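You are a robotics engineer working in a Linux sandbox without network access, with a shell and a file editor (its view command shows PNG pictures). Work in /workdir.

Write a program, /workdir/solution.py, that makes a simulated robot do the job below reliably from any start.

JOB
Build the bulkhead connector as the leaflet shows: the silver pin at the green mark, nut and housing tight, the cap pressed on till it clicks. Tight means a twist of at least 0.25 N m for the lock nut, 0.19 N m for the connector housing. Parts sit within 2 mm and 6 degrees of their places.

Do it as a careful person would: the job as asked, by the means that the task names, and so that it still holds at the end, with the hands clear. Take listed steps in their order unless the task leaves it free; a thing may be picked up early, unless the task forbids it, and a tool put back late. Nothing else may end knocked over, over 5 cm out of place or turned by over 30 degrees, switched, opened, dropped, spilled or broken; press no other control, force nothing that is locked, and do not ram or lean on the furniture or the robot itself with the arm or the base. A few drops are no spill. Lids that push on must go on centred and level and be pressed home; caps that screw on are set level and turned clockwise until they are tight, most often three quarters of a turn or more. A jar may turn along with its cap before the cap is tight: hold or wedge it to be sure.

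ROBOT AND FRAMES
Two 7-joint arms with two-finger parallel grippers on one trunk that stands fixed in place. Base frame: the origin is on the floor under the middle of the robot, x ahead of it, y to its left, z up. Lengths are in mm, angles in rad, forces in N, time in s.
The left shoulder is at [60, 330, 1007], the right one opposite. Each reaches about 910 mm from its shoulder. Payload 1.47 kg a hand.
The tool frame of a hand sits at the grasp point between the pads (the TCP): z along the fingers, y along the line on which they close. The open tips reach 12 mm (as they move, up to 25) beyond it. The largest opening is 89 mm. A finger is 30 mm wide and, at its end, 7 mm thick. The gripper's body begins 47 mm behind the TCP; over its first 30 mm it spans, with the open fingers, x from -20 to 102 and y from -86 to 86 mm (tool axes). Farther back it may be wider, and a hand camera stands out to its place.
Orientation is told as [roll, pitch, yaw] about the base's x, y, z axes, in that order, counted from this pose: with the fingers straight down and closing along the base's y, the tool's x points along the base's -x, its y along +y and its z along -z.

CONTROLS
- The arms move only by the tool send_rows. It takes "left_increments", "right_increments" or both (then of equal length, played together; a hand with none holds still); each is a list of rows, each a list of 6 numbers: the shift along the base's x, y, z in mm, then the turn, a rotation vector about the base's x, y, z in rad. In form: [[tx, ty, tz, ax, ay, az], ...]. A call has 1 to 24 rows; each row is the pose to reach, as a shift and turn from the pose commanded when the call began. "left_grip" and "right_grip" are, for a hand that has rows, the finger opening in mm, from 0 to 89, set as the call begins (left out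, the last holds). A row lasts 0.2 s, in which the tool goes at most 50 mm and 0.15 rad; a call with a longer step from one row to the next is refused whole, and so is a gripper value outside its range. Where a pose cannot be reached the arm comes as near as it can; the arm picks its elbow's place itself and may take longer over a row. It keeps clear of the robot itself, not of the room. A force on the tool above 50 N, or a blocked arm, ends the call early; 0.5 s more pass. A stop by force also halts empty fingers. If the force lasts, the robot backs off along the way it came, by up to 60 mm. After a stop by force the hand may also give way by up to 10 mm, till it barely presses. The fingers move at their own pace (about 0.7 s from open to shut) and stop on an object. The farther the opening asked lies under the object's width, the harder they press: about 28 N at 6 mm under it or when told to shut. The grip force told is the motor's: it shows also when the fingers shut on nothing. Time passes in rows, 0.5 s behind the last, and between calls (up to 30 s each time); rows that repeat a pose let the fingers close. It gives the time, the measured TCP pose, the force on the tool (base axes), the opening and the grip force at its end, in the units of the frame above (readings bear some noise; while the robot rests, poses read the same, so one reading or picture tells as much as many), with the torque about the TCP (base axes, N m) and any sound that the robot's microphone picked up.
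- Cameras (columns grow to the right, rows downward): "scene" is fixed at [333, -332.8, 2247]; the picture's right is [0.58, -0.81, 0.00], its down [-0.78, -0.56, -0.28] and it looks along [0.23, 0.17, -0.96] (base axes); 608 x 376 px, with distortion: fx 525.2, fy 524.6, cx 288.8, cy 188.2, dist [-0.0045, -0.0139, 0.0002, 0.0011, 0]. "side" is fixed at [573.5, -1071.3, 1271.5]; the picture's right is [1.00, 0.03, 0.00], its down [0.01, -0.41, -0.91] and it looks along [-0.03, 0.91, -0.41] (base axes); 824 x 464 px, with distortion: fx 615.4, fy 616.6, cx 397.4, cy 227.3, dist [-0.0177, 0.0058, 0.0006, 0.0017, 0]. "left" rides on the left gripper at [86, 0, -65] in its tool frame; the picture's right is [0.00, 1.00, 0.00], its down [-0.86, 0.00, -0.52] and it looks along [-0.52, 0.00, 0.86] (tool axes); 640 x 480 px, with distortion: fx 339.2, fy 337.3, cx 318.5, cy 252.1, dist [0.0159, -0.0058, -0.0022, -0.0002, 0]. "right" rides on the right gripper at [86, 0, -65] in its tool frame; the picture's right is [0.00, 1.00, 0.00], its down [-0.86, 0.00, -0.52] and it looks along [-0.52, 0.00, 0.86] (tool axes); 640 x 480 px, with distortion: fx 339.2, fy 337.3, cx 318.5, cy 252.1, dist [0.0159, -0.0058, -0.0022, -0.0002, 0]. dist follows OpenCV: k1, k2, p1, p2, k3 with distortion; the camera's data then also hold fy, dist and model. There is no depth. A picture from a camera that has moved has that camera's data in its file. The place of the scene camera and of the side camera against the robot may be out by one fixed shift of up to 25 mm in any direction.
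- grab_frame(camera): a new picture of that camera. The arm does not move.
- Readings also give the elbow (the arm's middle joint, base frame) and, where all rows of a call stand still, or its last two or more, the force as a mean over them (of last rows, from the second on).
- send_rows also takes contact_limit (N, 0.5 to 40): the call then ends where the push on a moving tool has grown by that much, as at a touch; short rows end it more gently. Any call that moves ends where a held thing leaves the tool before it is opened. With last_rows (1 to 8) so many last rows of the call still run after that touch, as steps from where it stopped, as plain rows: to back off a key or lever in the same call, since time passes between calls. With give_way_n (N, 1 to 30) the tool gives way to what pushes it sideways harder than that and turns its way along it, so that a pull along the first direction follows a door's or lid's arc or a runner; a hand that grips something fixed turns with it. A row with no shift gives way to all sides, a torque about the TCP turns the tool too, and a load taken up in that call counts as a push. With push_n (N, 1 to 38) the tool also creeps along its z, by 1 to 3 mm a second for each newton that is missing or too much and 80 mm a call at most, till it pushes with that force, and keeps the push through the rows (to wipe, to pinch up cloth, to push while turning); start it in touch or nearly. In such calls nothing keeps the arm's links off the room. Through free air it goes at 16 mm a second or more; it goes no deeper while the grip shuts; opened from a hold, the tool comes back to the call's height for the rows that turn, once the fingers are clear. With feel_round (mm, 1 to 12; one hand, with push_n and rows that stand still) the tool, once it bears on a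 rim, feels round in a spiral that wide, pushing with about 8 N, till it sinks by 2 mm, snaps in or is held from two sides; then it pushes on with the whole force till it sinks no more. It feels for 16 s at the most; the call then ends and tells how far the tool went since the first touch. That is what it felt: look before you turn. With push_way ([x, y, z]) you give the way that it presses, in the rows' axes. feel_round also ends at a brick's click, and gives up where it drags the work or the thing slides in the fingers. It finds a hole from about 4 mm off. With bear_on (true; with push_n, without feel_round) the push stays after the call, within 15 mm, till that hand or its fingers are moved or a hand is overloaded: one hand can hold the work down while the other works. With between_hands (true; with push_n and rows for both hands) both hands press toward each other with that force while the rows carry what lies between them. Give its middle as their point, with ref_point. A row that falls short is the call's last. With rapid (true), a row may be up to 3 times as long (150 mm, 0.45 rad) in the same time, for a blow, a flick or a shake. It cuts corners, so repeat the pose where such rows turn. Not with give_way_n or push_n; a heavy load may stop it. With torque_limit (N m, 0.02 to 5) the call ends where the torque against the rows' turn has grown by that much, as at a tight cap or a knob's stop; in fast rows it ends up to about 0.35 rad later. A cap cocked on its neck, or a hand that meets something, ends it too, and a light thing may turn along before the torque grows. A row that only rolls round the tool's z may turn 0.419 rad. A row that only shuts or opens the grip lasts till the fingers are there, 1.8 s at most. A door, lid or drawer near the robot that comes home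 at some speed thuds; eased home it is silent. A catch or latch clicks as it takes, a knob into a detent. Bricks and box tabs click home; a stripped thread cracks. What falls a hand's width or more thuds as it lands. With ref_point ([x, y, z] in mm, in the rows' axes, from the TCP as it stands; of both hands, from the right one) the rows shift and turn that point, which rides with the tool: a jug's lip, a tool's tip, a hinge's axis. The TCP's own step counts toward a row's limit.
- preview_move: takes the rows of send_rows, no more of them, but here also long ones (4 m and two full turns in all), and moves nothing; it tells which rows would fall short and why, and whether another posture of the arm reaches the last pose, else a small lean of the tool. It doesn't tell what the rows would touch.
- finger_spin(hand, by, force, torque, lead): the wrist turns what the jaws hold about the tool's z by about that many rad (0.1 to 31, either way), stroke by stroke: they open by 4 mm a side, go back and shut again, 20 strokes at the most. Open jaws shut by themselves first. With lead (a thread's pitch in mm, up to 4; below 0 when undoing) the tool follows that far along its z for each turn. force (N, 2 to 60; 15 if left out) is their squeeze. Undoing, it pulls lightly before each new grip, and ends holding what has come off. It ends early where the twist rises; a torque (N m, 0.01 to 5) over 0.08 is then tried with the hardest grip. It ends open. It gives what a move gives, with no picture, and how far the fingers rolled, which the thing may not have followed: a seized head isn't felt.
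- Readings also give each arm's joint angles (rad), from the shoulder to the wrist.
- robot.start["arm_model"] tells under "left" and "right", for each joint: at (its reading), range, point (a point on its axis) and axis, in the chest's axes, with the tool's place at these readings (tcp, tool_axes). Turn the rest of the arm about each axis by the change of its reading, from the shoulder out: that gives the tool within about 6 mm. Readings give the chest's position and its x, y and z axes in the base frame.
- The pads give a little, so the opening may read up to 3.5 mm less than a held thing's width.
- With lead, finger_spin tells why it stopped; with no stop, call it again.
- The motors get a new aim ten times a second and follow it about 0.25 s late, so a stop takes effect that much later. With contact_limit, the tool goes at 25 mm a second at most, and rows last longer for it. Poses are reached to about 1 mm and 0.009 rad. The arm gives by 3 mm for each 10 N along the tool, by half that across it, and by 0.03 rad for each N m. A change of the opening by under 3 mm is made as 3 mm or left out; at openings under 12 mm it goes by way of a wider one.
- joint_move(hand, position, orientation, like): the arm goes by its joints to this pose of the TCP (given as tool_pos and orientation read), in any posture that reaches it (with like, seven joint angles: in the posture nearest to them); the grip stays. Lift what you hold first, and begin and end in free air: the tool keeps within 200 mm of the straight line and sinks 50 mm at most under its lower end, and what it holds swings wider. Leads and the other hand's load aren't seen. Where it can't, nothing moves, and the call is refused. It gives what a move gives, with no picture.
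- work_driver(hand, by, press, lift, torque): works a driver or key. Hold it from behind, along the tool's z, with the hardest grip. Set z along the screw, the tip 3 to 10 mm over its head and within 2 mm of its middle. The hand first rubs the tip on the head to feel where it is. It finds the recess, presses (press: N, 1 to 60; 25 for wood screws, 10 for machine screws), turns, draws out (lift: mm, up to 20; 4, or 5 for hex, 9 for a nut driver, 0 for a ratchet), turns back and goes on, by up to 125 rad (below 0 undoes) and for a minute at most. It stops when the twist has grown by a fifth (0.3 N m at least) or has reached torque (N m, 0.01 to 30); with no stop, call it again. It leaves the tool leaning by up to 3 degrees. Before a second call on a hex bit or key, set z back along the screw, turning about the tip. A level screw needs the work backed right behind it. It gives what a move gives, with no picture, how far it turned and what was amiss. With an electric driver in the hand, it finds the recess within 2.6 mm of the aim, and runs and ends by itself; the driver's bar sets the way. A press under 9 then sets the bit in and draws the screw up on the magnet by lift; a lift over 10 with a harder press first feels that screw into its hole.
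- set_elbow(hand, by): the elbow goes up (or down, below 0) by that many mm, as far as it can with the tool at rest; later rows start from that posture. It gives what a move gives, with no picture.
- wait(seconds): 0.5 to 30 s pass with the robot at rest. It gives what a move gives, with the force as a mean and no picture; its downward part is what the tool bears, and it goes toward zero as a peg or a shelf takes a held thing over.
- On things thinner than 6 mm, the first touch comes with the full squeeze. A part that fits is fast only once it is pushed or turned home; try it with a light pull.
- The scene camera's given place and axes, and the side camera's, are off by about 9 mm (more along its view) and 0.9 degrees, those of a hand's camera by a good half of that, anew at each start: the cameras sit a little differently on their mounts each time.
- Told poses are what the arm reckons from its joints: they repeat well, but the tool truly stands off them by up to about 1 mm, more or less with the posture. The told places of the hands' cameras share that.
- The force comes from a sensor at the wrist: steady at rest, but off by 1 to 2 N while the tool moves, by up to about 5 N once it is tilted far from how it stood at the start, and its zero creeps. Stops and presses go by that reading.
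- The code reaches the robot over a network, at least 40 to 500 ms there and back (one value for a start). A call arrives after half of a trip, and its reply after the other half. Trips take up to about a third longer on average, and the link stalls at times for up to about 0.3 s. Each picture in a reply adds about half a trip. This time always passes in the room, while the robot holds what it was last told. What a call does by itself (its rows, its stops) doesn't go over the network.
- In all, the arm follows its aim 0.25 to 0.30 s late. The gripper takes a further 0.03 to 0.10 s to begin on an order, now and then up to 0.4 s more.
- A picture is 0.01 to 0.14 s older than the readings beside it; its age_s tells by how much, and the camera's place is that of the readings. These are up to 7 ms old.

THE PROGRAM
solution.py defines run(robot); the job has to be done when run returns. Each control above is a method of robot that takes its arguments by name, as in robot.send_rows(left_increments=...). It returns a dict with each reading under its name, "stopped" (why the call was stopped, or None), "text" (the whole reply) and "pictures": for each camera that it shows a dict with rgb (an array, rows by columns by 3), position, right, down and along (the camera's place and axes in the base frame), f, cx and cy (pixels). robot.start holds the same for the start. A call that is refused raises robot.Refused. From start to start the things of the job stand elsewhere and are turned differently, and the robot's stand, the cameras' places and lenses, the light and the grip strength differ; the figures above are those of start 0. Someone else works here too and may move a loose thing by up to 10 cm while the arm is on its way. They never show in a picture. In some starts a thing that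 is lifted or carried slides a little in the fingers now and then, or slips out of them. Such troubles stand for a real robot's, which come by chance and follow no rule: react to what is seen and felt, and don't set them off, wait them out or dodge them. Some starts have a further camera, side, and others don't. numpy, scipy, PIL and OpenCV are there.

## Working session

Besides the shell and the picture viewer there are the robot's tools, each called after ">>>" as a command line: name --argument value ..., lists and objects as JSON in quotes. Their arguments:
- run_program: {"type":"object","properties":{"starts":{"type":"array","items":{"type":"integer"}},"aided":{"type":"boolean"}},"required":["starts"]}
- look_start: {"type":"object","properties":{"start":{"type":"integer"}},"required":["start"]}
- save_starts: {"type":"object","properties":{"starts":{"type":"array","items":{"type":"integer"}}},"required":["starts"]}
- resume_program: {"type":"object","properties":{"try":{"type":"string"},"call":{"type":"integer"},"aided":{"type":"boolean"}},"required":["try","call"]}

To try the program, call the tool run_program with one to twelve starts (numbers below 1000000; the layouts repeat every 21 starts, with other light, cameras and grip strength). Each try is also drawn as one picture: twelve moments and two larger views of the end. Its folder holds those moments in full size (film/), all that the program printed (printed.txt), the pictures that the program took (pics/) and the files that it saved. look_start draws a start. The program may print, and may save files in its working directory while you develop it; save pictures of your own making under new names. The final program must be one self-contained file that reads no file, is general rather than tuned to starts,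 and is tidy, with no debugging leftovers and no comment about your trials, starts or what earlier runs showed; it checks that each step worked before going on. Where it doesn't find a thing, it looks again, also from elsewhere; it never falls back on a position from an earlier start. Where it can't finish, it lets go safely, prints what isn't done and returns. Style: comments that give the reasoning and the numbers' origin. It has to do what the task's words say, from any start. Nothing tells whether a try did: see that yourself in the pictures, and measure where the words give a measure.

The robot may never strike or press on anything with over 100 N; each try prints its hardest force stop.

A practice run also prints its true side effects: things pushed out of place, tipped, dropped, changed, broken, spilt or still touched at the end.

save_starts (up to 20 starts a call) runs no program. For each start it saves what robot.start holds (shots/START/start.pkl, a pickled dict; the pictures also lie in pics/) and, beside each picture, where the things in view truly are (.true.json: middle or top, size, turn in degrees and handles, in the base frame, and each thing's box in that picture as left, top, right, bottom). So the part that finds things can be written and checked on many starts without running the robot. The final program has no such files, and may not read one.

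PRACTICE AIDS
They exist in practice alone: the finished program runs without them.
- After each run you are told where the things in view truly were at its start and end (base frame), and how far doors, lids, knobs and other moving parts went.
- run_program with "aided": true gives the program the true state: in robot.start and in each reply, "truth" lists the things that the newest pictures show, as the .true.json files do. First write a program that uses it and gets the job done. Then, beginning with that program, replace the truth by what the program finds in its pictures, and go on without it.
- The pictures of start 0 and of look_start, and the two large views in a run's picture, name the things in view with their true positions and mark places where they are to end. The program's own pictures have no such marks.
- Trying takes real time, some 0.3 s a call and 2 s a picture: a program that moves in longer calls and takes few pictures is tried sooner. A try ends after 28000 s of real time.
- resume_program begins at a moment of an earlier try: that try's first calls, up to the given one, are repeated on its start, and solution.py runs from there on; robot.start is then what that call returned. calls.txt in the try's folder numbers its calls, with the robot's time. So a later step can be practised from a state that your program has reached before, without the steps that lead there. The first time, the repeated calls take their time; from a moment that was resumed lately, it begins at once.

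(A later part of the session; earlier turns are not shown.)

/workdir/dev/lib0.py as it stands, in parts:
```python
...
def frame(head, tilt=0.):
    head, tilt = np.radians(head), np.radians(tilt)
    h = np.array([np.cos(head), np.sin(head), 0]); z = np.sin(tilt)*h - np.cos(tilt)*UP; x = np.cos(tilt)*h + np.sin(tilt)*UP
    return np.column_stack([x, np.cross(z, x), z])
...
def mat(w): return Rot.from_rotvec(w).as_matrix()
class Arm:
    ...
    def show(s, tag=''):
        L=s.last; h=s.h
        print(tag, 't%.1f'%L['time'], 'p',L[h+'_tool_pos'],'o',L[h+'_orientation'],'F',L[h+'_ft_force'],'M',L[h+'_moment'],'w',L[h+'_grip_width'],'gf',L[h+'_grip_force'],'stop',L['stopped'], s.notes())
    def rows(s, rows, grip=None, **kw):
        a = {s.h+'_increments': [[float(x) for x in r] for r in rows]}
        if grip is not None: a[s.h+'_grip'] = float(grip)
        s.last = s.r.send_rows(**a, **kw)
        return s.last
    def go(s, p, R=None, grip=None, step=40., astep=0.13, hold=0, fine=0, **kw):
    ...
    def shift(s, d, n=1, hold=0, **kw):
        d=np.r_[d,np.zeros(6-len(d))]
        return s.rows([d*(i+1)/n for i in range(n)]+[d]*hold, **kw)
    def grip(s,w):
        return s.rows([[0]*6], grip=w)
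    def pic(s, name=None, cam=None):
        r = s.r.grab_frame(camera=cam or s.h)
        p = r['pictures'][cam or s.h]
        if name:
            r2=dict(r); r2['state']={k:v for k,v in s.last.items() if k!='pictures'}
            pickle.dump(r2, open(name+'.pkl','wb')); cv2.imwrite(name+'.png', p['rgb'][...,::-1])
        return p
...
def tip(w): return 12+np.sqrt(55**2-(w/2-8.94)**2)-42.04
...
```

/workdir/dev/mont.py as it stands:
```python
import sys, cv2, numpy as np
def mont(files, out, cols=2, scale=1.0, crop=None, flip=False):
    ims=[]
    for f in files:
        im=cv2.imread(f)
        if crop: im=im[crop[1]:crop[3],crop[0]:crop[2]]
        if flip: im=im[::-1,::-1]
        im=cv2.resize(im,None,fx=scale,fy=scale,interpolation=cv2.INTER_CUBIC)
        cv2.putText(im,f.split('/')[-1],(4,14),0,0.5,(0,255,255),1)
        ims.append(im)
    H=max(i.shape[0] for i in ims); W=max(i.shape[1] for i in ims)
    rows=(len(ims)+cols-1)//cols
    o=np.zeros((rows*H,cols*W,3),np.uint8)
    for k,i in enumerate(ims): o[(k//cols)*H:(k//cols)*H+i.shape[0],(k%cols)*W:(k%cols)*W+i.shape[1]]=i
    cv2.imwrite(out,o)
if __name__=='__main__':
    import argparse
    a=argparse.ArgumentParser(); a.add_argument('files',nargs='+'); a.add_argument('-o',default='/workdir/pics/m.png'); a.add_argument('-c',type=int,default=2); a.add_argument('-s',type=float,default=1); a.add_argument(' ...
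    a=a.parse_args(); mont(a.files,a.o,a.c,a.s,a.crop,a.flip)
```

```bash
cd /workdir; P=runs/005_start0; cut -c1-200 $P/printed.txt | head -22; cat $P/calls.txt | tr '\n' ';'; python3 dev/mont.py $P/g{0,1,2}.png $P/n{1,3,4}.png --crop 120 130 520 480 -s 1.6 -c 3 -o pics/m.png; python3 dev/mont.py $P/lmisc*.png --crop 170 120 470 390 -s 2.1 -c 3 -o pics/m2.png
```

```text
 t6.3 p [499.6, 299.9, 999.8] o [0.0, 0.0, 3.072] F [-0.2, 0.3, 0.2] M [-0.03, -0.01, 0.0] w 88.8 gf 0.1 stop None []
touch 89 tip 11.9 t11.8 p [600.0, 320.2, 752.1] o [0.0, 0.002, 3.138] F [-0.3, 0.2, 0.4] M [-0.03, 0.0, 0.0] w 88.8 gf 0.1 stop stopped in row 12 (left hand): the force on the tool changed by as much 
  rest t12.9 p [600.0, 320.2, 752.1] o [0.0, 0.002, 3.138] F [-0.2, 0.2, 0.3] M [-0.01, 0.0, -0.01] w 88.8 gf 0.2 stop None []
touch 57 tip 21.4 t16.6 p [600.3, 319.6, 761.5] o [0.0, 0.0, -3.136] F [0.1, 0.2, 0.7] M [-0.02, -0.03, -0.01] w 56.8 gf 0.2 stop stopped in row 8 (left hand): the force on the tool changed by as much
  rest t17.7 p [600.3, 319.6, 761.5] o [0.0, 0.0, -3.136] F [0.0, 0.1, 0.5] M [-0.01, -0.02, 0.0] w 56.8 gf 0.1 stop None []
touch 41 tip 23.7 t21.3 p [600.2, 320.3, 763.9] o [0.0, 0.0, 3.138] F [0.1, 0.0, 0.5] M [0.01, -0.03, 0.0] w 40.8 gf 0.0 stop stopped in row 8 (left hand): the force on the tool changed by as much as 
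  rest t22.4 p [600.2, 320.3, 763.9] o [0.0, 0.0, 3.138] F [-0.1, 0.1, 0.4] M [-0.01, -0.02, 0.01] w 40.8 gf 0.0 stop None []
touch 5 tip 24.6 t25.9 p [599.9, 320.0, 764.7] o [0.0, 0.0, 3.138] F [-0.2, 0.1, 0.7] M [0.0, 0.01, -0.01] w 4.0 gf 0.1 stop stopped in row 7 (left hand): the force on the tool changed by as much as w
  rest t27.0 p [599.9, 320.1, 764.7] o [0.0, 0.0, 3.138] F [-0.1, 0.0, 0.3] M [-0.01, 0.01, -0.01] w 4.0 gf 0.0 stop None []
at gasket t83.9 p [664.4, 169.9, 773.7] o [0.002, -0.002, 3.135] F [0.0, 0.3, 0.4] M [-0.04, 0.02, -0.01] w 70.4 gf 0.1 stop None []
   TRUTH flange gasket [665.0, 170.0, 756.0] [58.0, 58.0, 4.0] yaw -90.0 tilt 0 [754.0, 758.0] {}
55 t86.0 p [664.4, 169.8, 773.9] o [0.002, -0.002, -3.14] F [0.0, 0.2, 0.4] M [-0.03, 0.0, -0.01] w 56.3 gf 0.7 stop None []
   TRUTH flange gasket [665.0, 170.0, 756.0] [58.0, 58.0, 4.0] yaw -90.0 tilt 0 [754.0, 758.0] {}
up t87.6 p [664.3, 170.2, 833.8] o [0.002, -0.002, -3.14] F [0.0, 0.2, 0.0] M [-0.04, 0.01, -0.01] w 54.1 gf 0.1 stop None []
   TRUTH flange gasket [668.0, 175.0, 756.0] [58.0, 58.0, 4.0] yaw -79.0 tilt 0 [754.0, 758.0] {}
over t90.4 p [665.0, -0.3, 811.6] o [0.002, -0.002, -3.14] F [0.0, 0.3, 0.3] M [-0.04, 0.02, -0.01] w 54.1 gf 0.2 stop None []
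   TRUTH flange gasket [668.0, 175.0, 756.0] [58.0, 58.0, 4.0] yaw -79.0 tilt 0 [754.0, 758.0] {}
down t93.9 p [664.9, -0.3, 786.0] o [0.002, -0.002, -3.14] F [-0.3, 0.0, 1.7] M [0.03, -0.04, 0.0] w 54.1 gf 0.3 stop None []
   TRUTH flange gasket [668.0, 175.0, 756.0] [58.0, 58.0, 4.0] yaw -79.0 tilt 0 [754.0, 758.0] {}
open t95.1 p [664.7, -0.1, 784.8] o [0.002, -0.002, -3.14] F [-0.1, 0.1, 0.3] M [0.0, -0.01, 0.0] w 70.1 gf 0.0 stop None []
   TRUTH flange gasket [668.0, 175.0, 756.0] [58.0, 58.0, 4.0] yaw -79.0 tilt 0 [754.0, 758.0] {}
   TRUTH flange gasket [668.0, 175.0, 756.0] [58.0, 58.0, 4.0] yaw -79.0 tilt 0 [754.0, 758.0] {}
1 3.4 s send_rows;2 6.3 s send_rows;3 8.9 s send_rows;4 11.8 s send_rows;5 12.9 s wait;6 14.4 s send_rows;7 16.6 s send_rows;8 17.7 s wait;9 19.1 s send_rows;10 21.3 s send_rows;11 22.4 s wait;12 23.8 s send_rows;13 25.9 s send_rows;14 27.0 s wait;15 28.4 s send_rows;16 30.9 s send_rows;17 33.0 s send_rows;18 33.0 s grab_frame;19 35.1 s send_rows;20 35.2 s grab_frame;21 38.7 s send_rows;22 38.8 s grab_frame;23 43.9 s send_rows;24 45.4 s send_rows;25 45.5 s grab_frame;26 49.1 s send_rows;27 49.2 s grab_frame;28 51.0 s send_rows;29 52.6 s send_rows;30 54.1 s send_rows;31 54.1 s grab_frame;32 55.2 s send_rows;33 56.6 s send_rows;34 58.0 s send_rows;35 58.1 s grab_frame;36 59.2 s send_rows;37 62.2 s send_rows;38 64.5 s send_rows;39 64.6 s grab_frame;40 65.8 s send_rows;41 67.5 s send_rows;42 68.9 s send_rows;43 69.0 s grab_frame;44 70.1 s send_rows;45 72.7 s send_rows;46 75.0 s send_rows;47 75.0 s grab_frame;48 76.2 s send_rows;49 77.8 s send_rows;50 79.4 s send_rows;51 79.5 s grab_frame;52 80.6 s send_rows;53 81.8 s send_rows;54 82.9 s send_rows;55 83.9 s send_rows;56 84.0 s grab_frame;57 86.0 s send_rows;58 86.1 s grab_frame;59 87.6 s send_rows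;60 87.7 s grab_frame;61 89.3 s send_rows;62 90.4 s send_rows;63 90.5 s grab_frame;64 93.9 s send_rows;65 94.0 s grab_frame;66 95.1 s send_rows;67 95.2 s grab_frame;68 96.3 s send_rows;69 96.4 s grab_frame;70 99.3 s send_rows;71 100.5 s send_rows;72 101.5 s send_rows;73 103.1 s send_rows;74 103.2 s grab_frame;75 104.7 s send_rows;76 104.8 s grab_frame;77 107.6 s send_rows;78 108.6 s send_rows;79 108.7 s grab_frame;80 111.2 s send_rows;81 111.3 s grab_frame;
```

View /workdir/pics/m.png

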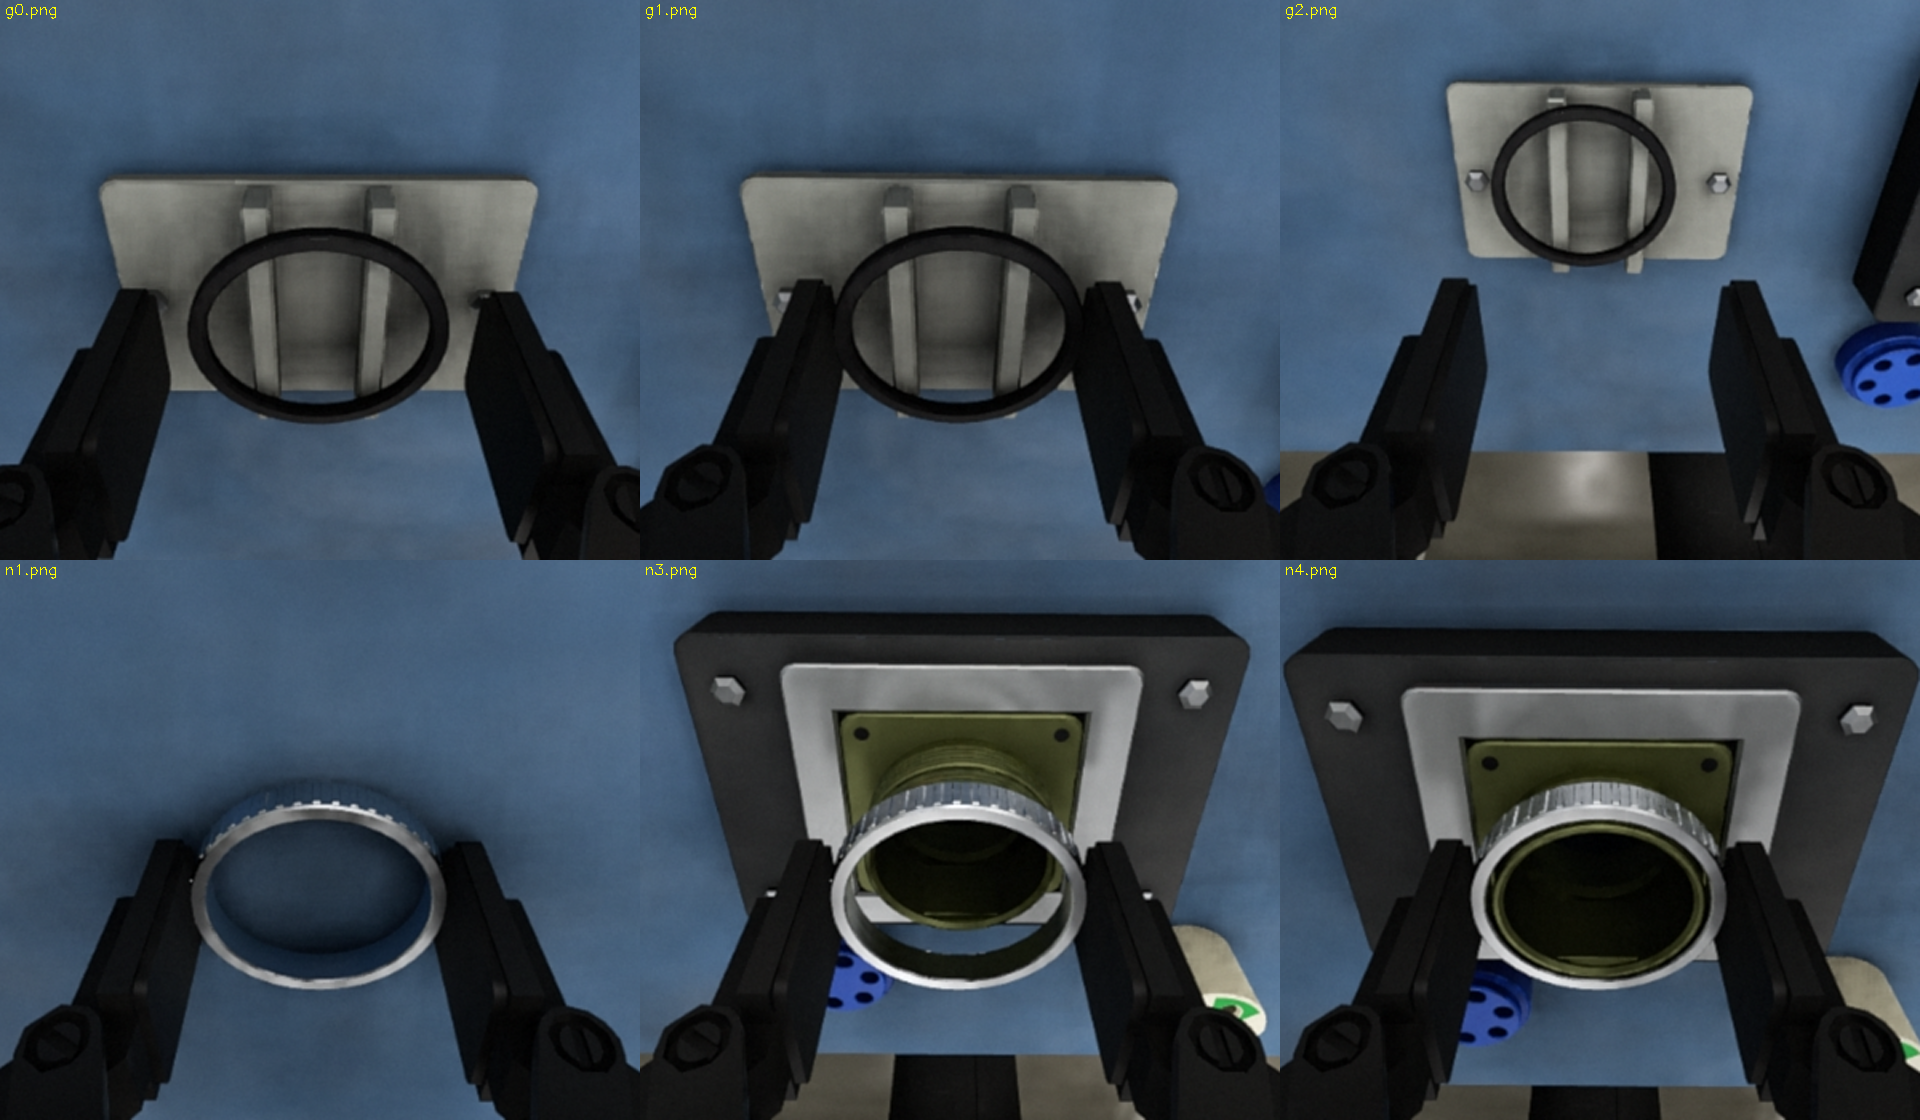

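View /workdir/pics/m2.png

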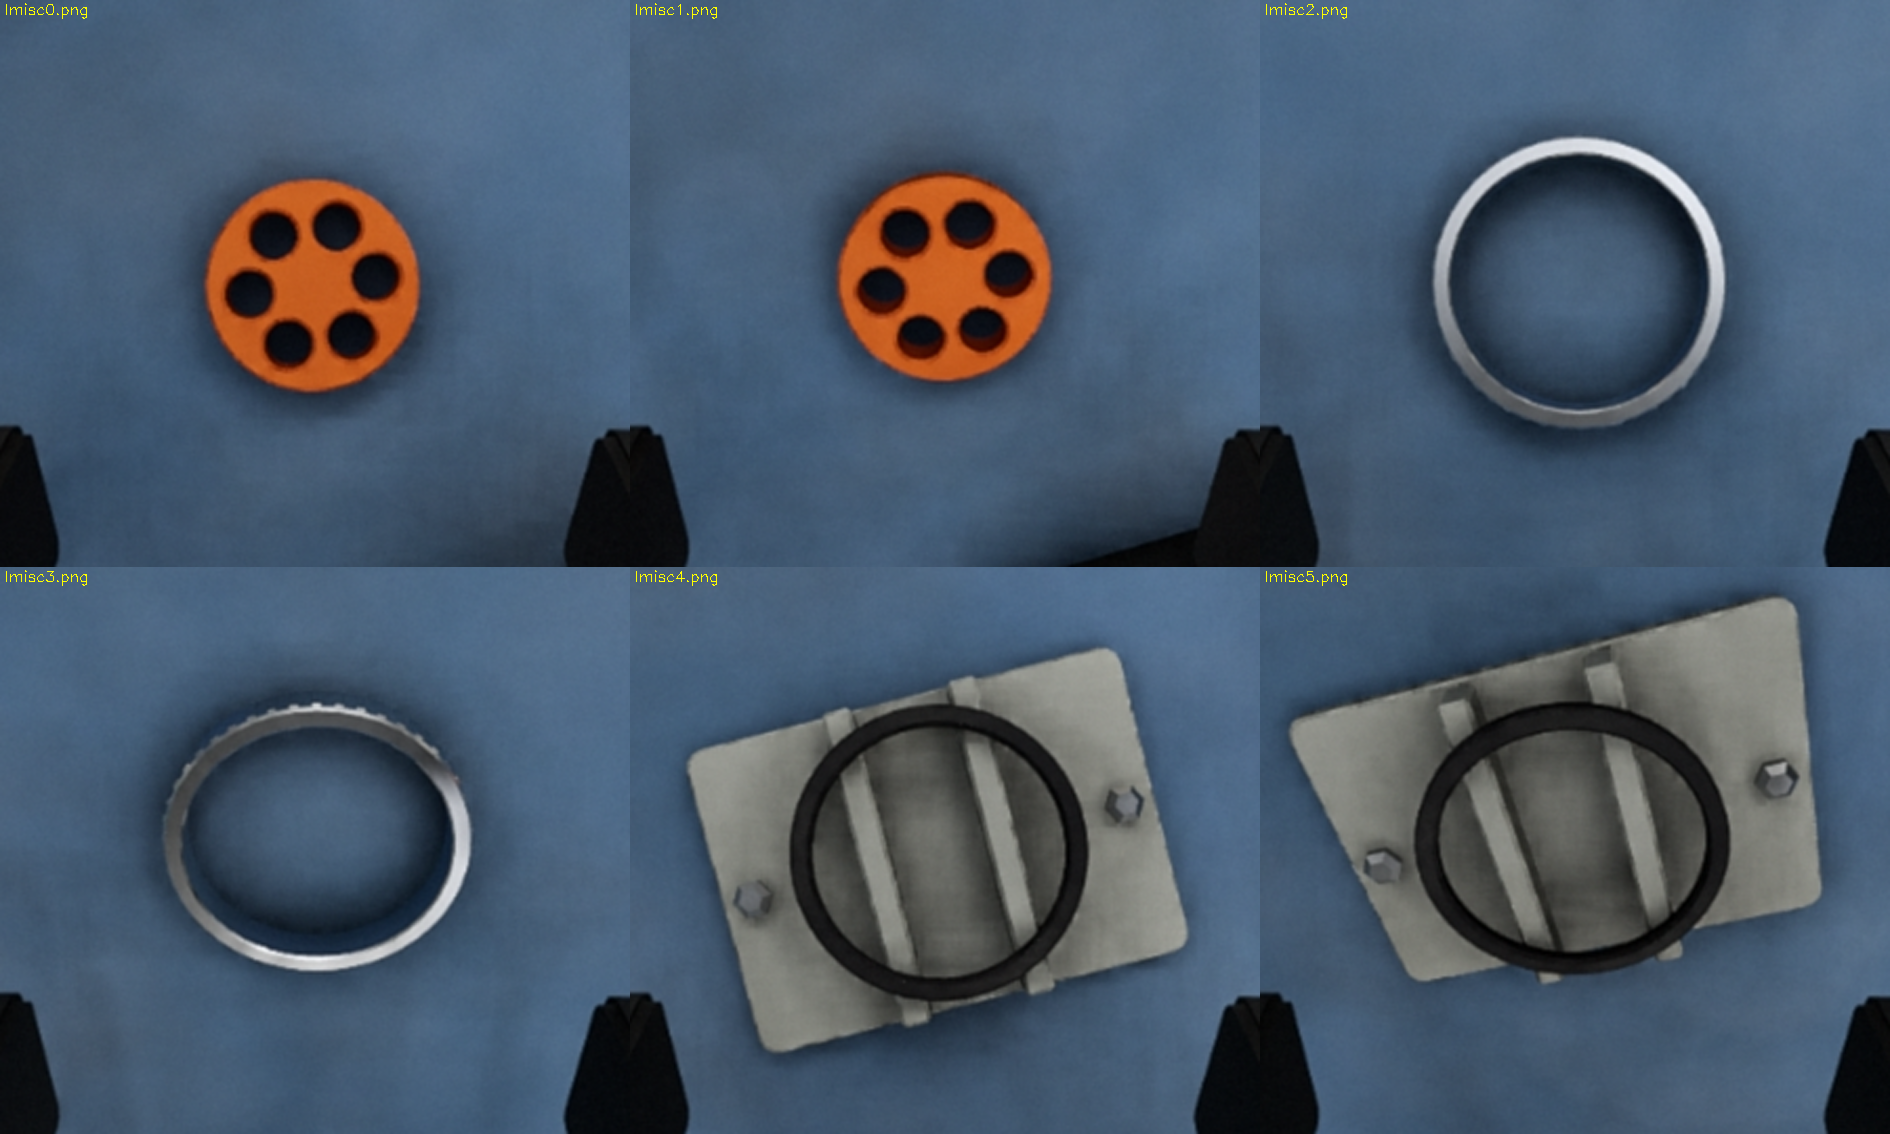

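```bash
cd /workdir; cat > dev/ex4.py <<'EOF'
def run(robot):
    L = Arm(robot,'left'); L.last=robot.wait(seconds=.5)
    for w in (55,53,50,45):
        L.go([665,170,750+tip(56)],fine=1)
        L.rows([[0]*6]*3,grip=w); L.show('w%d'%w); L.pic('g%d'%w,'gasket')
        L.go(L.p+[0,0,8],step=4,hold=10); L.show('up'); L.pic('gu%d'%w,'gasket')
        L.go(L.p+[0,0,-8],step=4)
        L.grip(70)
EOF
cat dev/lib0.py dev/ex4.py > solution.py
```

```text
(no output)
```

>>> resume_program --try "runs/005_start0" --call 55 --aided true

```text
start 0: the program ran to its end; ended at 122 s after 33 calls; force stops 0; side effects: none; picture: runs/006_start0/film.png
truly, at the start (base frame, mm): flange gasket middle [665.0, 170.0, 756.0], turned -90.0 degrees; lower insert middle [575.0, -86.0, 755.0], turned -26.0 degrees; earth pin middle [685.0, -185.0, 787.0], turned -90.0 degrees; contact pin middle [685.0, -221.0, 785.0], turned -90.0 degrees; contact pin middle [645.0, -149.0, 785.0], turned -90.0 degrees; contact pin middle [645.0, -185.0, 785.0], turned -90.0 degrees; contact pin middle [645.0, -221.0, 785.0], turned -90.0 degrees; contact pin middle [685.0, -149.0, 785.0], turned -90.0 degrees; seal disc middle [792.0, 49.0, 744.0], turned -162.0 degrees; upper insert middle [577.0, 45.0, 747.0], turned 46.0 degrees; coding ring middle [763.0, -415.0, 745.0], turned -46.0 degrees; lock nut middle [762.0, 369.0, 745.0], turned 20.0 degrees; connector housing middle [805.0, -127.0, 770.0], turned -54.0 degrees; dust cap middle [731.0, -304.0, 747.0], turned 42.0 degrees; connector shell middle [665.0, 0.0, 763.0], turned -90.0 degrees
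truly, at the end (base frame, mm): flange gasket middle [666.0, 190.0, 773.0], turned -90.0 degrees; lower insert middle [575.0, -86.0, 755.0], turned -26.0 degrees; earth pin middle [685.0, -185.0, 787.0], turned -90.0 degrees; contact pin middle [685.0, -221.0, 785.0], turned -90.0 degrees; contact pin middle [645.0, -149.0, 785.0], turned -90.0 degrees; contact pin middle [645.0, -185.0, 785.0], turned -90.0 degrees; contact pin middle [645.0, -221.0, 785.0], turned -90.0 degrees; contact pin middle [685.0, -149.0, 785.0], turned -90.0 degrees; seal disc middle [792.0, 49.0, 744.0], turned -162.0 degrees; upper insert middle [577.0, 45.0, 747.0], turned 46.0 degrees; coding ring middle [763.0, -415.0, 745.0], turned -46.0 degrees; lock nut middle [762.0, 369.0, 745.0], turned 20.0 degrees; connector housing middle [805.0, -127.0, 770.0], turned -54.0 degrees; dust cap middle [731.0, -304.0, 747.0], turned 42.0 degrees; connector shell middle [665.0, 0.0, 763.0], turned -90.0 degrees; connector leaflet middle [1015.0, -19.0, 873.0], turned -78.0 degrees
w55 t88.3 p [665.0, 168.9, 771.8] o [0.002, -0.002, -3.14] F [0.1, 0.2, 0.2] M [-0.04, 0.02, -0.01] w 55.7 gf 0.1 stop None []
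   TRUTH flange gasket [665.0, 169.0, 756.0] [58.0, 58.0, 4.0] yaw -90.0 tilt 0 [754.0, 758.0] {}
up t91.5 p [665.2, 168.9, 779.7] o [0.002, -0.002, -3.14] F [0.0, 0.1, 0.2] M [-0.02, 0.0, 0.0] w 55.7 gf 0.3 stop None []
   TRUTH flange gasket [665.0, 169.0, 763.0] [58.0, 58.0, 4.0] yaw -90.0 tilt 0 [761.0, 765.0] {}
w53 t97.1 p [664.2, 170.1, 771.1] o [0.002, -0.002, -3.14] F [0.0, 0.1, 0.6] M [-0.01, -0.02, 0.0] w 54.1 gf 0.3 stop None []
   TRUTH flange gasket [665.0, 170.0, 756.0] [58.0, 58.0, 4.0] yaw -90.0 tilt 0 [754.0, 758.0] {}
up t100.8 p [664.9, 170.6, 779.3] o [0.002, -0.003, -3.142] F [0.2, 0.1, 0.7] M [0.0, -0.02, -0.01] w 53.6 gf 0.0 stop None []
   TRUTH flange gasket [665.0, 173.0, 757.0] [58.0, 58.0, 4.0] yaw -90.0 tilt 4 [753.0, 761.0] {}
w50 t106.3 p [664.4, 169.5, 771.5] o [0.002, -0.003, -3.14] F [-0.2, 0.2, 0.8] M [0.01, 0.0, -0.02] w 50.4 gf 0.3 stop None []
   TRUTH flange gasket [665.0, 170.0, 756.0] [58.0, 58.0, 4.0] yaw -89.0 tilt 0 [754.0, 758.0] {}
up t109.5 p [664.7, 170.0, 779.0] o [0.004, 0.0, -3.142] F [0.1, 0.1, 0.5] M [0.02, 0.03, 0.0] w 50.4 gf 0.1 stop None []
   TRUTH flange gasket [665.0, 175.0, 758.0] [58.0, 58.0, 4.0] yaw -90.0 tilt 9 [751.0, 764.0] {}
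w45 t116.2 p [665.0, 170.2, 772.0] o [0.002, -0.002, -3.142] F [0.1, 0.0, 0.5] M [0.02, 0.02, 0.0] w 46.1 gf 0.0 stop None []
   TRUTH flange gasket [666.0, 190.0, 773.0] [58.0, 58.0, 4.0] yaw -90.0 tilt 90 [744.0, 803.0] {}
up t119.4 p [665.0, 169.9, 780.0] o [0.002, -0.002, -3.142] F [0.1, 0.1, 0.3] M [-0.01, 0.02, 0.0] w 46.1 gf 0.1 stop None []
   TRUTH flange gasket [666.0, 190.0, 773.0] [58.0, 58.0, 4.0] yaw -90.0 tilt 90 [744.0, 803.0] {}
```

```bash
cd /workdir; P=runs/006_start0; python3 dev/mont.py $P/g55.png $P/gu55.png $P/g53.png $P/gu53.png $P/g50.png $P/gu50.png --crop 170 190 470 430 -s 2.1 -c 3 -o pics/m.png
```

```text
(no output)
```

View /workdir/pics/m.png

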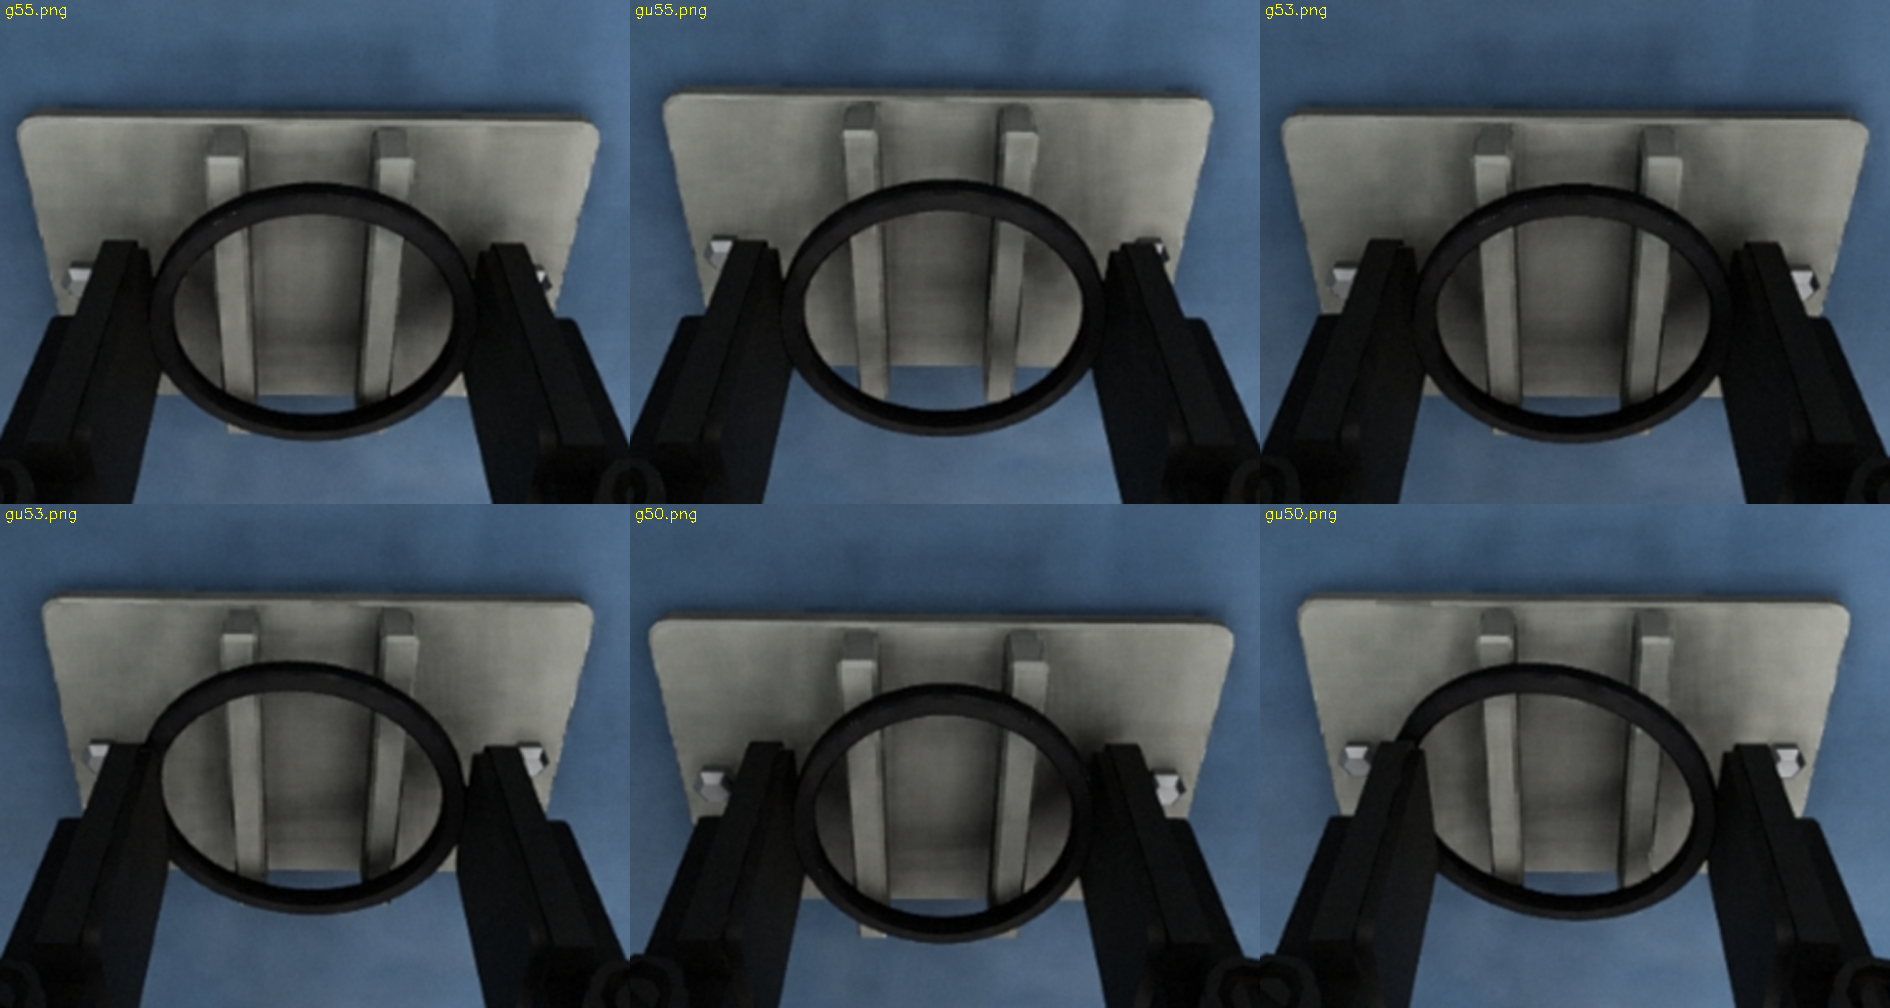

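```bash
cd /workdir; cat > dev/ex4.py <<'EOF'
def run(robot):
    L = Arm(robot,'left'); L.last=robot.wait(seconds=.5)
    L.go([665,170,810])
    L.go([665,170+26,800],grip=16,hold=3)
    L.go([665,170+26,754.4+tip(16)],fine=1); L.show('at'); L.pic('a0','gasket')
    L.grip(0); L.show('shut'); L.pic('a1','gasket')
    L.go(L.p+[0,0,40],step=10,hold=10); L.show('up'); L.pic('a2','gasket'); 
    L.go(L.p+[0,-40,0],step=40,hold=10);L.go(L.p+[0,40,0],step=40,hold=10); L.show('up'); L.pic('a3','gasket')
    L.go(L.p+[0,0,-39],step=10); L.grip(16); L.pic('a4','gasket')
    L.go(L.p+[0,0,40])
    R=frame(0,25)
    corner=R@np.array([-15,0,tip(14)])
    L.go(np.array([665-3,170+27,780])-corner,R,grip=13)
    L.go(np.array([665-3,170+27,752])-corner,R,step=5,contact_limit=3); L.show('at'); L.pic('b0','gasket')
    L.grip(0); L.show('shut'); L.pic('b1','gasket')
    L.go(L.p+[0,0,40],step=10,hold=10); L.show('up'); L.pic('b2','gasket'); 
    L.go(L.p+[0,-40,0],step=40,hold=10);L.go(L.p+[0,40,0],step=40,hold=10); L.show('up'); L.pic('b3','gasket')
EOF
cat dev/lib0.py dev/ex4.py > solution.py
```

```text
(no output)
```

>>> resume_program --try "runs/005_start0" --call 55 --aided true

```text
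start 0: the program ran to its end; ended at 119 s after 27 calls; force stops 0; side effects: bk gasket is still touched; picture: runs/007_start0/film.png
truly, at the start (base frame, mm): flange gasket middle [665.0, 170.0, 756.0], turned -90.0 degrees; lower insert middle [575.0, -86.0, 755.0], turned -26.0 degrees; earth pin middle [685.0, -185.0, 787.0], turned -90.0 degrees; contact pin middle [685.0, -221.0, 785.0], turned -90.0 degrees; contact pin middle [645.0, -149.0, 785.0], turned -90.0 degrees; contact pin middle [645.0, -185.0, 785.0], turned -90.0 degrees; contact pin middle [645.0, -221.0, 785.0], turned -90.0 degrees; contact pin middle [685.0, -149.0, 785.0], turned -90.0 degrees; seal disc middle [792.0, 49.0, 744.0], turned -162.0 degrees; upper insert middle [577.0, 45.0, 747.0], turned 46.0 degrees; coding ring middle [763.0, -415.0, 745.0], turned -46.0 degrees; lock nut middle [762.0, 369.0, 745.0], turned 20.0 degrees; connector housing middle [805.0, -127.0, 770.0], turned -54.0 degrees; dust cap middle [731.0, -304.0, 747.0], turned 42.0 degrees; connector shell middle [665.0, 0.0, 763.0], turned -90.0 degrees
truly, at the end (base frame, mm): flange gasket middle [665.0, 169.0, 798.0], turned -91.0 degrees; lower insert middle [575.0, -86.0, 755.0], turned -26.0 degrees; earth pin middle [685.0, -185.0, 787.0], turned -90.0 degrees; contact pin middle [685.0, -221.0, 785.0], turned -90.0 degrees; contact pin middle [645.0, -149.0, 785.0], turned -90.0 degrees; contact pin middle [645.0, -185.0, 785.0], turned -90.0 degrees; contact pin middle [645.0, -221.0, 785.0], turned -90.0 degrees; contact pin middle [685.0, -149.0, 785.0], turned -90.0 degrees; seal disc middle [792.0, 49.0, 744.0], turned -162.0 degrees; upper insert middle [577.0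, 45.0, 747.0], turned 46.0 degrees; coding ring middle [763.0, -415.0, 745.0], turned -46.0 degrees; lock nut middle [762.0, 369.0, 745.0], turned 20.0 degrees; connector housing middle [805.0, -127.0, 770.0], turned -54.0 degrees; dust cap middle [731.0, -304.0, 747.0], turned 42.0 degrees; connector shell middle [665.0, 0.0, 763.0], turned -90.0 degrees; connector leaflet middle [1015.0, -19.0, 873.0], turned -78.0 degrees
ange gasket [665.0, 170.0, 756.0] [58.0, 58.0, 4.0] yaw -90.0 tilt 0 [754.0, 758.0] {}
shut t90.4 p [665.5, 195.6, 779.1] o [-0.002, 0.0, 3.142] F [-0.1, 0.2, 0.5] M [-0.03, 0.0, 0.0] w 8.8 gf 28.0 stop None []
   TRUTH flange gasket [665.0, 171.0, 757.0] [58.0, 58.0, 4.0] yaw -90.0 tilt 3 [753.0, 761.0] {}
up t94.0 p [664.9, 195.5, 818.9] o [-0.002, 0.0, 3.142] F [-0.1, 0.2, 0.2] M [-0.01, -0.01, -0.01] w 8.3 gf 28.1 stop None []
   TRUTH flange gasket [665.0, 171.0, 797.0] [58.0, 58.0, 4.0] yaw -90.0 tilt 3 [793.0, 800.0] {}
up t99.8 p [665.0, 195.8, 818.9] o [-0.002, 0.0, 3.142] F [0.2, 0.0, 0.2] M [0.0, 0.02, -0.01] w 8.3 gf 27.9 stop None []
   TRUTH flange gasket [665.0, 171.0, 797.0] [58.0, 58.0, 4.0] yaw -90.0 tilt 3 [793.0, 801.0] {}
   TRUTH flange gasket [665.0, 172.0, 756.0] [58.0, 58.0, 4.0] yaw -90.0 tilt 0 [754.0, 758.0] {}
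NOTE t107.7 p [664.6, 196.7, 783.1] o [0.0, 0.435, -3.142] F [0.3, 0.0, 0.6] M [0.02, 0.06, 0.0] w 12.8 gf 0.0 stop stopped in row 6 (left hand): the force on the tool changed by as much as was asked; the commanded pose now lies on the row's line, as far along as the tool got ["stopped in row 6 (left hand): the force on the tool changed by as much as was asked; the commanded pose now lies on the row's line, as far along as the tool got"]
at t107.7 p [664.6, 196.7, 783.1] o [0.0, 0.435, -3.142] F [0.3, 0.0, 0.6] M [0.02, 0.06, 0.0] w 12.8 gf 0.0 stop stopped in row 6 (left hand): the force on the tool changed by as much as was asked; the commanded pose now lies on the row's line, as far along as the tool got ["stopped in row 6 (left hand): the force on the tool changed by as much as was asked; the commanded pose now lies on the row's line, as far along as the tool got"]
   TRUTH flange gasket [665.0, 172.0, 756.0] [58.0, 58.0, 4.0] yaw -90.0 tilt 0 [754.0, 758.0] {}
shut t109.7 p [664.9, 196.1, 783.9] o [0.0, 0.435, -3.142] F [0.2, 0.0, 0.2] M [0.02, 0.04, -0.01] w 4.0 gf 25.5 stop None []
   TRUTH flange gasket [666.0, 169.0, 758.0] [58.0, 58.0, 4.0] yaw -90.0 tilt 1 [755.0, 761.0] {}
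up t113.5 p [665.2, 196.3, 824.0] o [0.0, 0.435, -3.142] F [0.3, -0.2, 0.2] M [0.04, 0.06, -0.01] w 4.0 gf 25.8 stop None []
   TRUTH flange gasket [666.0, 169.0, 797.0] [58.0, 58.0, 4.0] yaw -91.0 tilt 1 [795.0, 800.0] {}
up t119.3 p [664.8, 196.2, 824.2] o [0.002, 0.434, 3.136] F [0.2, 0.0, 0.1] M [0.0, 0.03, -0.02] w 4.0 gf 25.8 stop None []
   TRUTH flange gasket [665.0, 169.0, 798.0] [58.0, 58.0, 4.0] yaw -91.0 tilt 1 [795.0, 800.0] {}
```

```bash
cd /workdir; P=$(ls -d runs/*|tail -1); python3 dev/mont.py $P/a[0123].png $P/b[012].png $P/b3.png --crop 220 170 540 430 -s 1.5 -c 4 -o pics/m.png
```

```text
(no output)
```

View /workdir/pics/m.png

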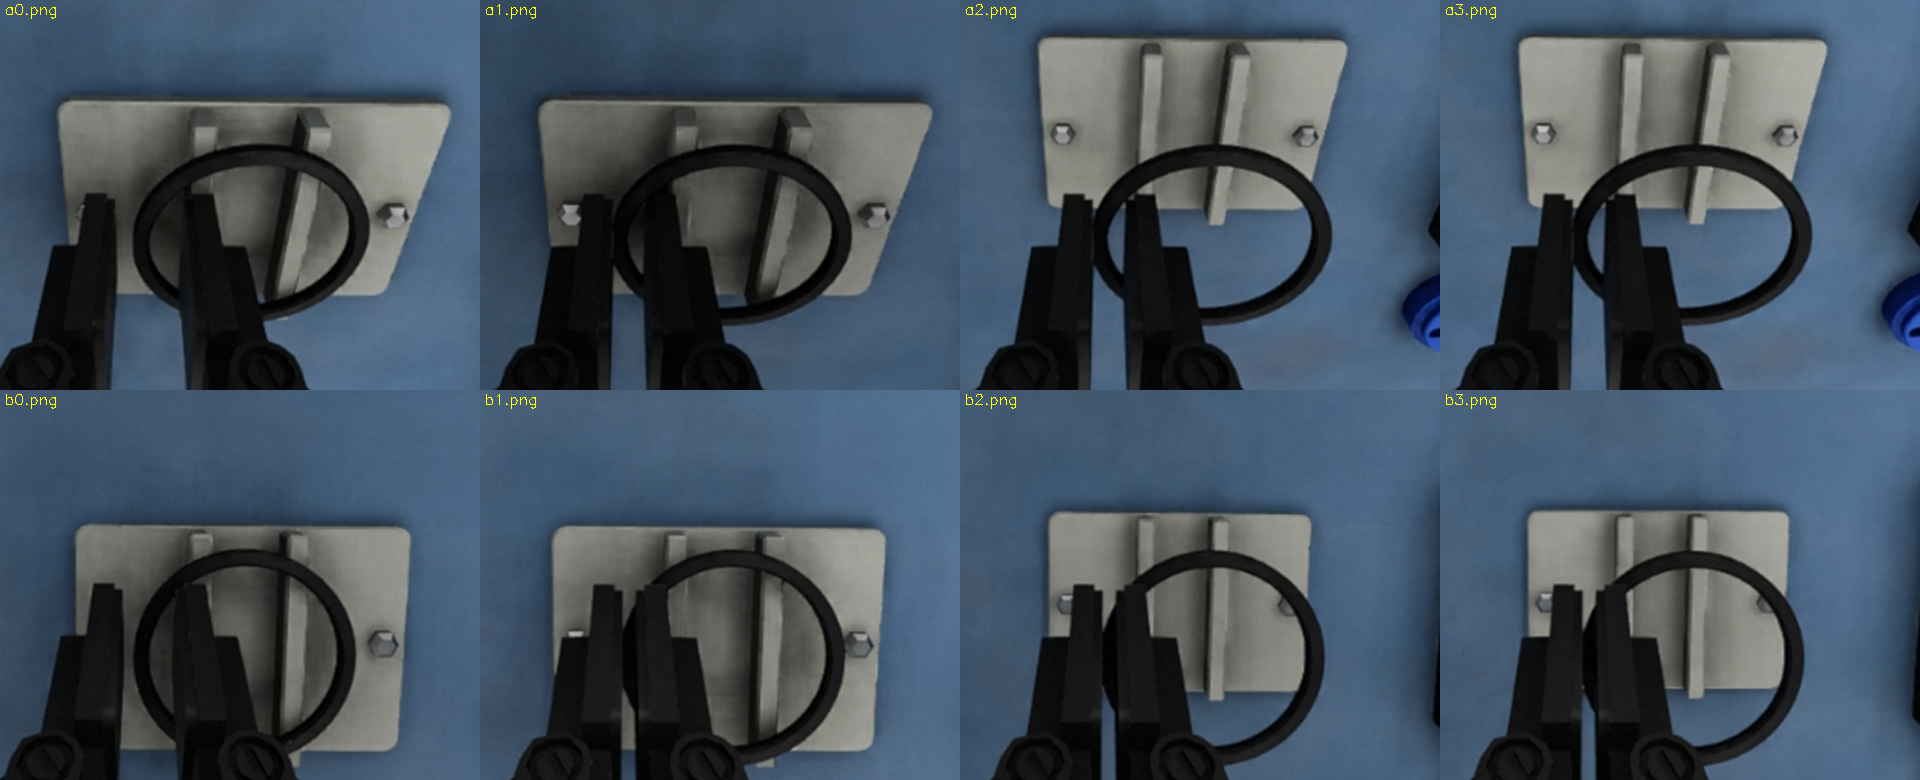

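```bash
cd /workdir; tail -2 runs/007_start0/calls.txt; cat > dev/ex5.py <<'EOF'
def run(robot):
    L = Arm(robot,'left'); L.last=robot.wait(seconds=.5)
    c=np.array([665.4,169,797.6]); off=L.R.T@(c-L.p); R=L.R
    R2=mat([np.radians(8),0,0])@R
    L.go(np.array([665,0,805])-R2@off,R2,fine=1); L.pic('a0','gasket')
    L.go(np.array([665,0,780])-R2@off,R2,step=2,contact_limit=2); L.show('down'); L.pic('a1','gasket')
    L.grip(14); L.pic('a2','gasket')
    L.go(L.p+[0,0,50]); L.pic('a3','gasket','shell')
    L.go([762,369,860],frame(0,0),grip=72)
    L.go([762,369,741.5+tip(57)],fine=1); L.show('at nut'); 
    L.grip(50); L.show('grip')
    L.go(L.p+[0,0,70],step=20)
    L.go([665,0,792+tip(57)],fine=1); L.show('over')
    L.shift([0,0,-26],13,contact_limit=3); L.show('down'); L.pic('n4','nut','gasket')
    L.last=robot.finger_spin(hand='left',by=3.,force=15,torque=0.3,lead=2.); L.show('spin'); L.pic('n5','nut','gasket','shell')
    L.last=robot.finger_spin(hand='left',by=3.,force=15,torque=0.3,lead=2.); L.show('spin'); L.pic('n6','nut','gasket','shell')
EOF
cat dev/lib0.py dev/ex5.py > solution.py
```

```text
81 119.3 s send_rows
82 119.4 s grab_frame
```

>>> resume_program --try "runs/007_start0" --call 82 --aided true

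```text
start 0: the program ran to its end; ended at 178 s after 23 calls; force stops 0; side effects: none; picture: runs/008_start0/film.png
truly, at the start (base frame, mm): flange gasket middle [665.0, 170.0, 756.0], turned -90.0 degrees; lower insert middle [575.0, -86.0, 755.0], turned -26.0 degrees; earth pin middle [685.0, -185.0, 787.0], turned -90.0 degrees; contact pin middle [685.0, -221.0, 785.0], turned -90.0 degrees; contact pin middle [645.0, -149.0, 785.0], turned -90.0 degrees; contact pin middle [645.0, -185.0, 785.0], turned -90.0 degrees; contact pin middle [645.0, -221.0, 785.0], turned -90.0 degrees; contact pin middle [685.0, -149.0, 785.0], turned -90.0 degrees; seal disc middle [792.0, 49.0, 744.0], turned -162.0 degrees; upper insert middle [577.0, 45.0, 747.0], turned 46.0 degrees; coding ring middle [763.0, -415.0, 745.0], turned -46.0 degrees; lock nut middle [762.0, 369.0, 745.0], turned 20.0 degrees; connector housing middle [805.0, -127.0, 770.0], turned -54.0 degrees; dust cap middle [731.0, -304.0, 747.0], turned 42.0 degrees; connector shell middle [665.0, 0.0, 763.0], turned -90.0 degrees
truly, at the end (base frame, mm): flange gasket middle [665.0, 1.0, 766.0], turned -92.0 degrees; lower insert middle [575.0, -86.0, 755.0], turned -26.0 degrees; earth pin middle [685.0, -185.0, 787.0], turned -90.0 degrees; contact pin middle [685.0, -221.0, 785.0], turned -90.0 degrees; contact pin middle [645.0, -149.0, 785.0], turned -90.0 degrees; contact pin middle [645.0, -185.0, 785.0], turned -90.0 degrees; contact pin middle [645.0, -221.0, 785.0], turned -90.0 degrees; contact pin middle [685.0, -149.0, 785.0], turned -90.0 degrees; seal disc middle [792.0, 49.0, 744.0], turned -162.0 degrees; upper insert middle [577.0, 45.0, 747.0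], turned 46.0 degrees; coding ring middle [763.0, -415.0, 745.0], turned -46.0 degrees; lock nut middle [665.0, 0.0, 779.0], turned 37.0 degrees; connector housing middle [805.0, -127.0, 770.0], turned -54.0 degrees; dust cap middle [731.0, -304.0, 747.0], turned 42.0 degrees; connector shell middle [665.0, 0.0, 763.0], turned -91.0 degrees; connector leaflet middle [1015.0, -19.0, 873.0], turned -78.0 degrees
 the row's line, as far along as the tool got ["stopped in row 13 (left hand): the force on the tool changed by as much as was asked; the commanded pose now lies on the row's line, as far along as the tool got"]
   TRUTH flange gasket [664.0, 0.0, 784.0] [58.0, 58.0, 4.0] yaw -92.0 tilt 7 [778.0, 789.0] {}
   TRUTH flange gasket [665.0, 0.0, 772.0] [58.0, 58.0, 4.0] yaw -92.0 tilt 13 [764.0, 781.0] {}
   TRUTH flange gasket [665.0, 0.0, 772.0] [58.0, 58.0, 4.0] yaw -92.0 tilt 13 [764.0, 781.0] {}
   TRUTH connector shell [665.0, 0.0, 763.0] [62.0, 62.0, 43.0] yaw -90.0 tilt 0 [742.0, 785.0] {}
at nut t137.2 p [761.5, 368.5, 762.7] o [-0.004, 0.0, 3.14] F [0.0, 0.2, 0.3] M [-0.02, 0.0, 0.0] w 72.0 gf 0.0 stop None []
grip t138.8 p [761.6, 368.5, 762.9] o [-0.004, 0.0, 3.141] F [0.0, 0.2, 0.5] M [-0.03, 0.0, 0.0] w 57.6 gf 27.4 stop None []
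over t144.7 p [665.3, 0.2, 813.2] o [-0.004, 0.0, 3.14] F [0.0, 0.0, -0.1] M [0.01, 0.0, -0.01] w 57.6 gf 27.2 stop None []
down t147.0 p [664.6, 0.1, 799.1] o [-0.004, -0.002, 3.141] F [0.1, 0.1, 0.8] M [-0.02, 0.04, 0.0] w 57.6 gf 27.8 stop stopped in row 9 (left hand): the force on the tool changed by as much as was asked; the commanded pose now lies on the row's line, as far along as the tool got ["stopped in row 9 (left hand): the force on the tool changed by as much as was asked; the commanded pose now lies on the row's line, as far along as the tool got"]
   TRUTH flange gasket [665.0, 1.0, 766.0] [58.0, 58.0, 4.0] yaw -92.0 tilt 0 [764.0, 768.0] {}
   TRUTH lock nut [665.0, 1.0, 780.0] [57.0, 57.0, 9.0] yaw 20.0 tilt 0 [776.0, 785.0] {}
spin t155.5 p [665.0, -0.3, 798.3] o [0.003, 0.0, 0.138] F [-0.1, 0.1, 0.3] M [0.0, -0.01, 0.0] w 71.2 gf 0.1 stop None ['fingers rolled: 3.002', 'strokes: 2']
   TRUTH flange gasket [665.0, 1.0, 766.0] [58.0, 58.0, 4.0] yaw -92.0 tilt 0 [764.0, 768.0] {}
   TRUTH lock nut [665.0, 0.0, 780.0] [57.0, 57.0, 9.0] yaw -152.0 tilt 0 [775.0, 784.0] {}
   TRUTH connector shell [665.0, 0.0, 763.0] [62.0, 62.0, 43.0] yaw -91.0 tilt 0 [742.0, 785.0] {}
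spin t177.3 p [664.7, -0.2, 798.2] o [0.005, -0.007, 0.285] F [0.0, -0.1, 0.4] M [0.02, 0.0, 0.0] w 71.2 gf 0.1 stop None ['fingers rolled: 3.002', 'strokes: 3']
   TRUTH flange gasket [665.0, 1.0, 766.0] [58.0, 58.0, 4.0] yaw -92.0 tilt 0 [764.0, 768.0] {}
   TRUTH lock nut [665.0, 0.0, 779.0] [57.0, 57.0, 9.0] yaw 37.0 tilt 0 [774.0, 783.0] {}
   TRUTH connector shell [665.0, 0.0, 763.0] [62.0, 62.0, 43.0] yaw -91.0 tilt 0 [742.0, 785.0] {}
```

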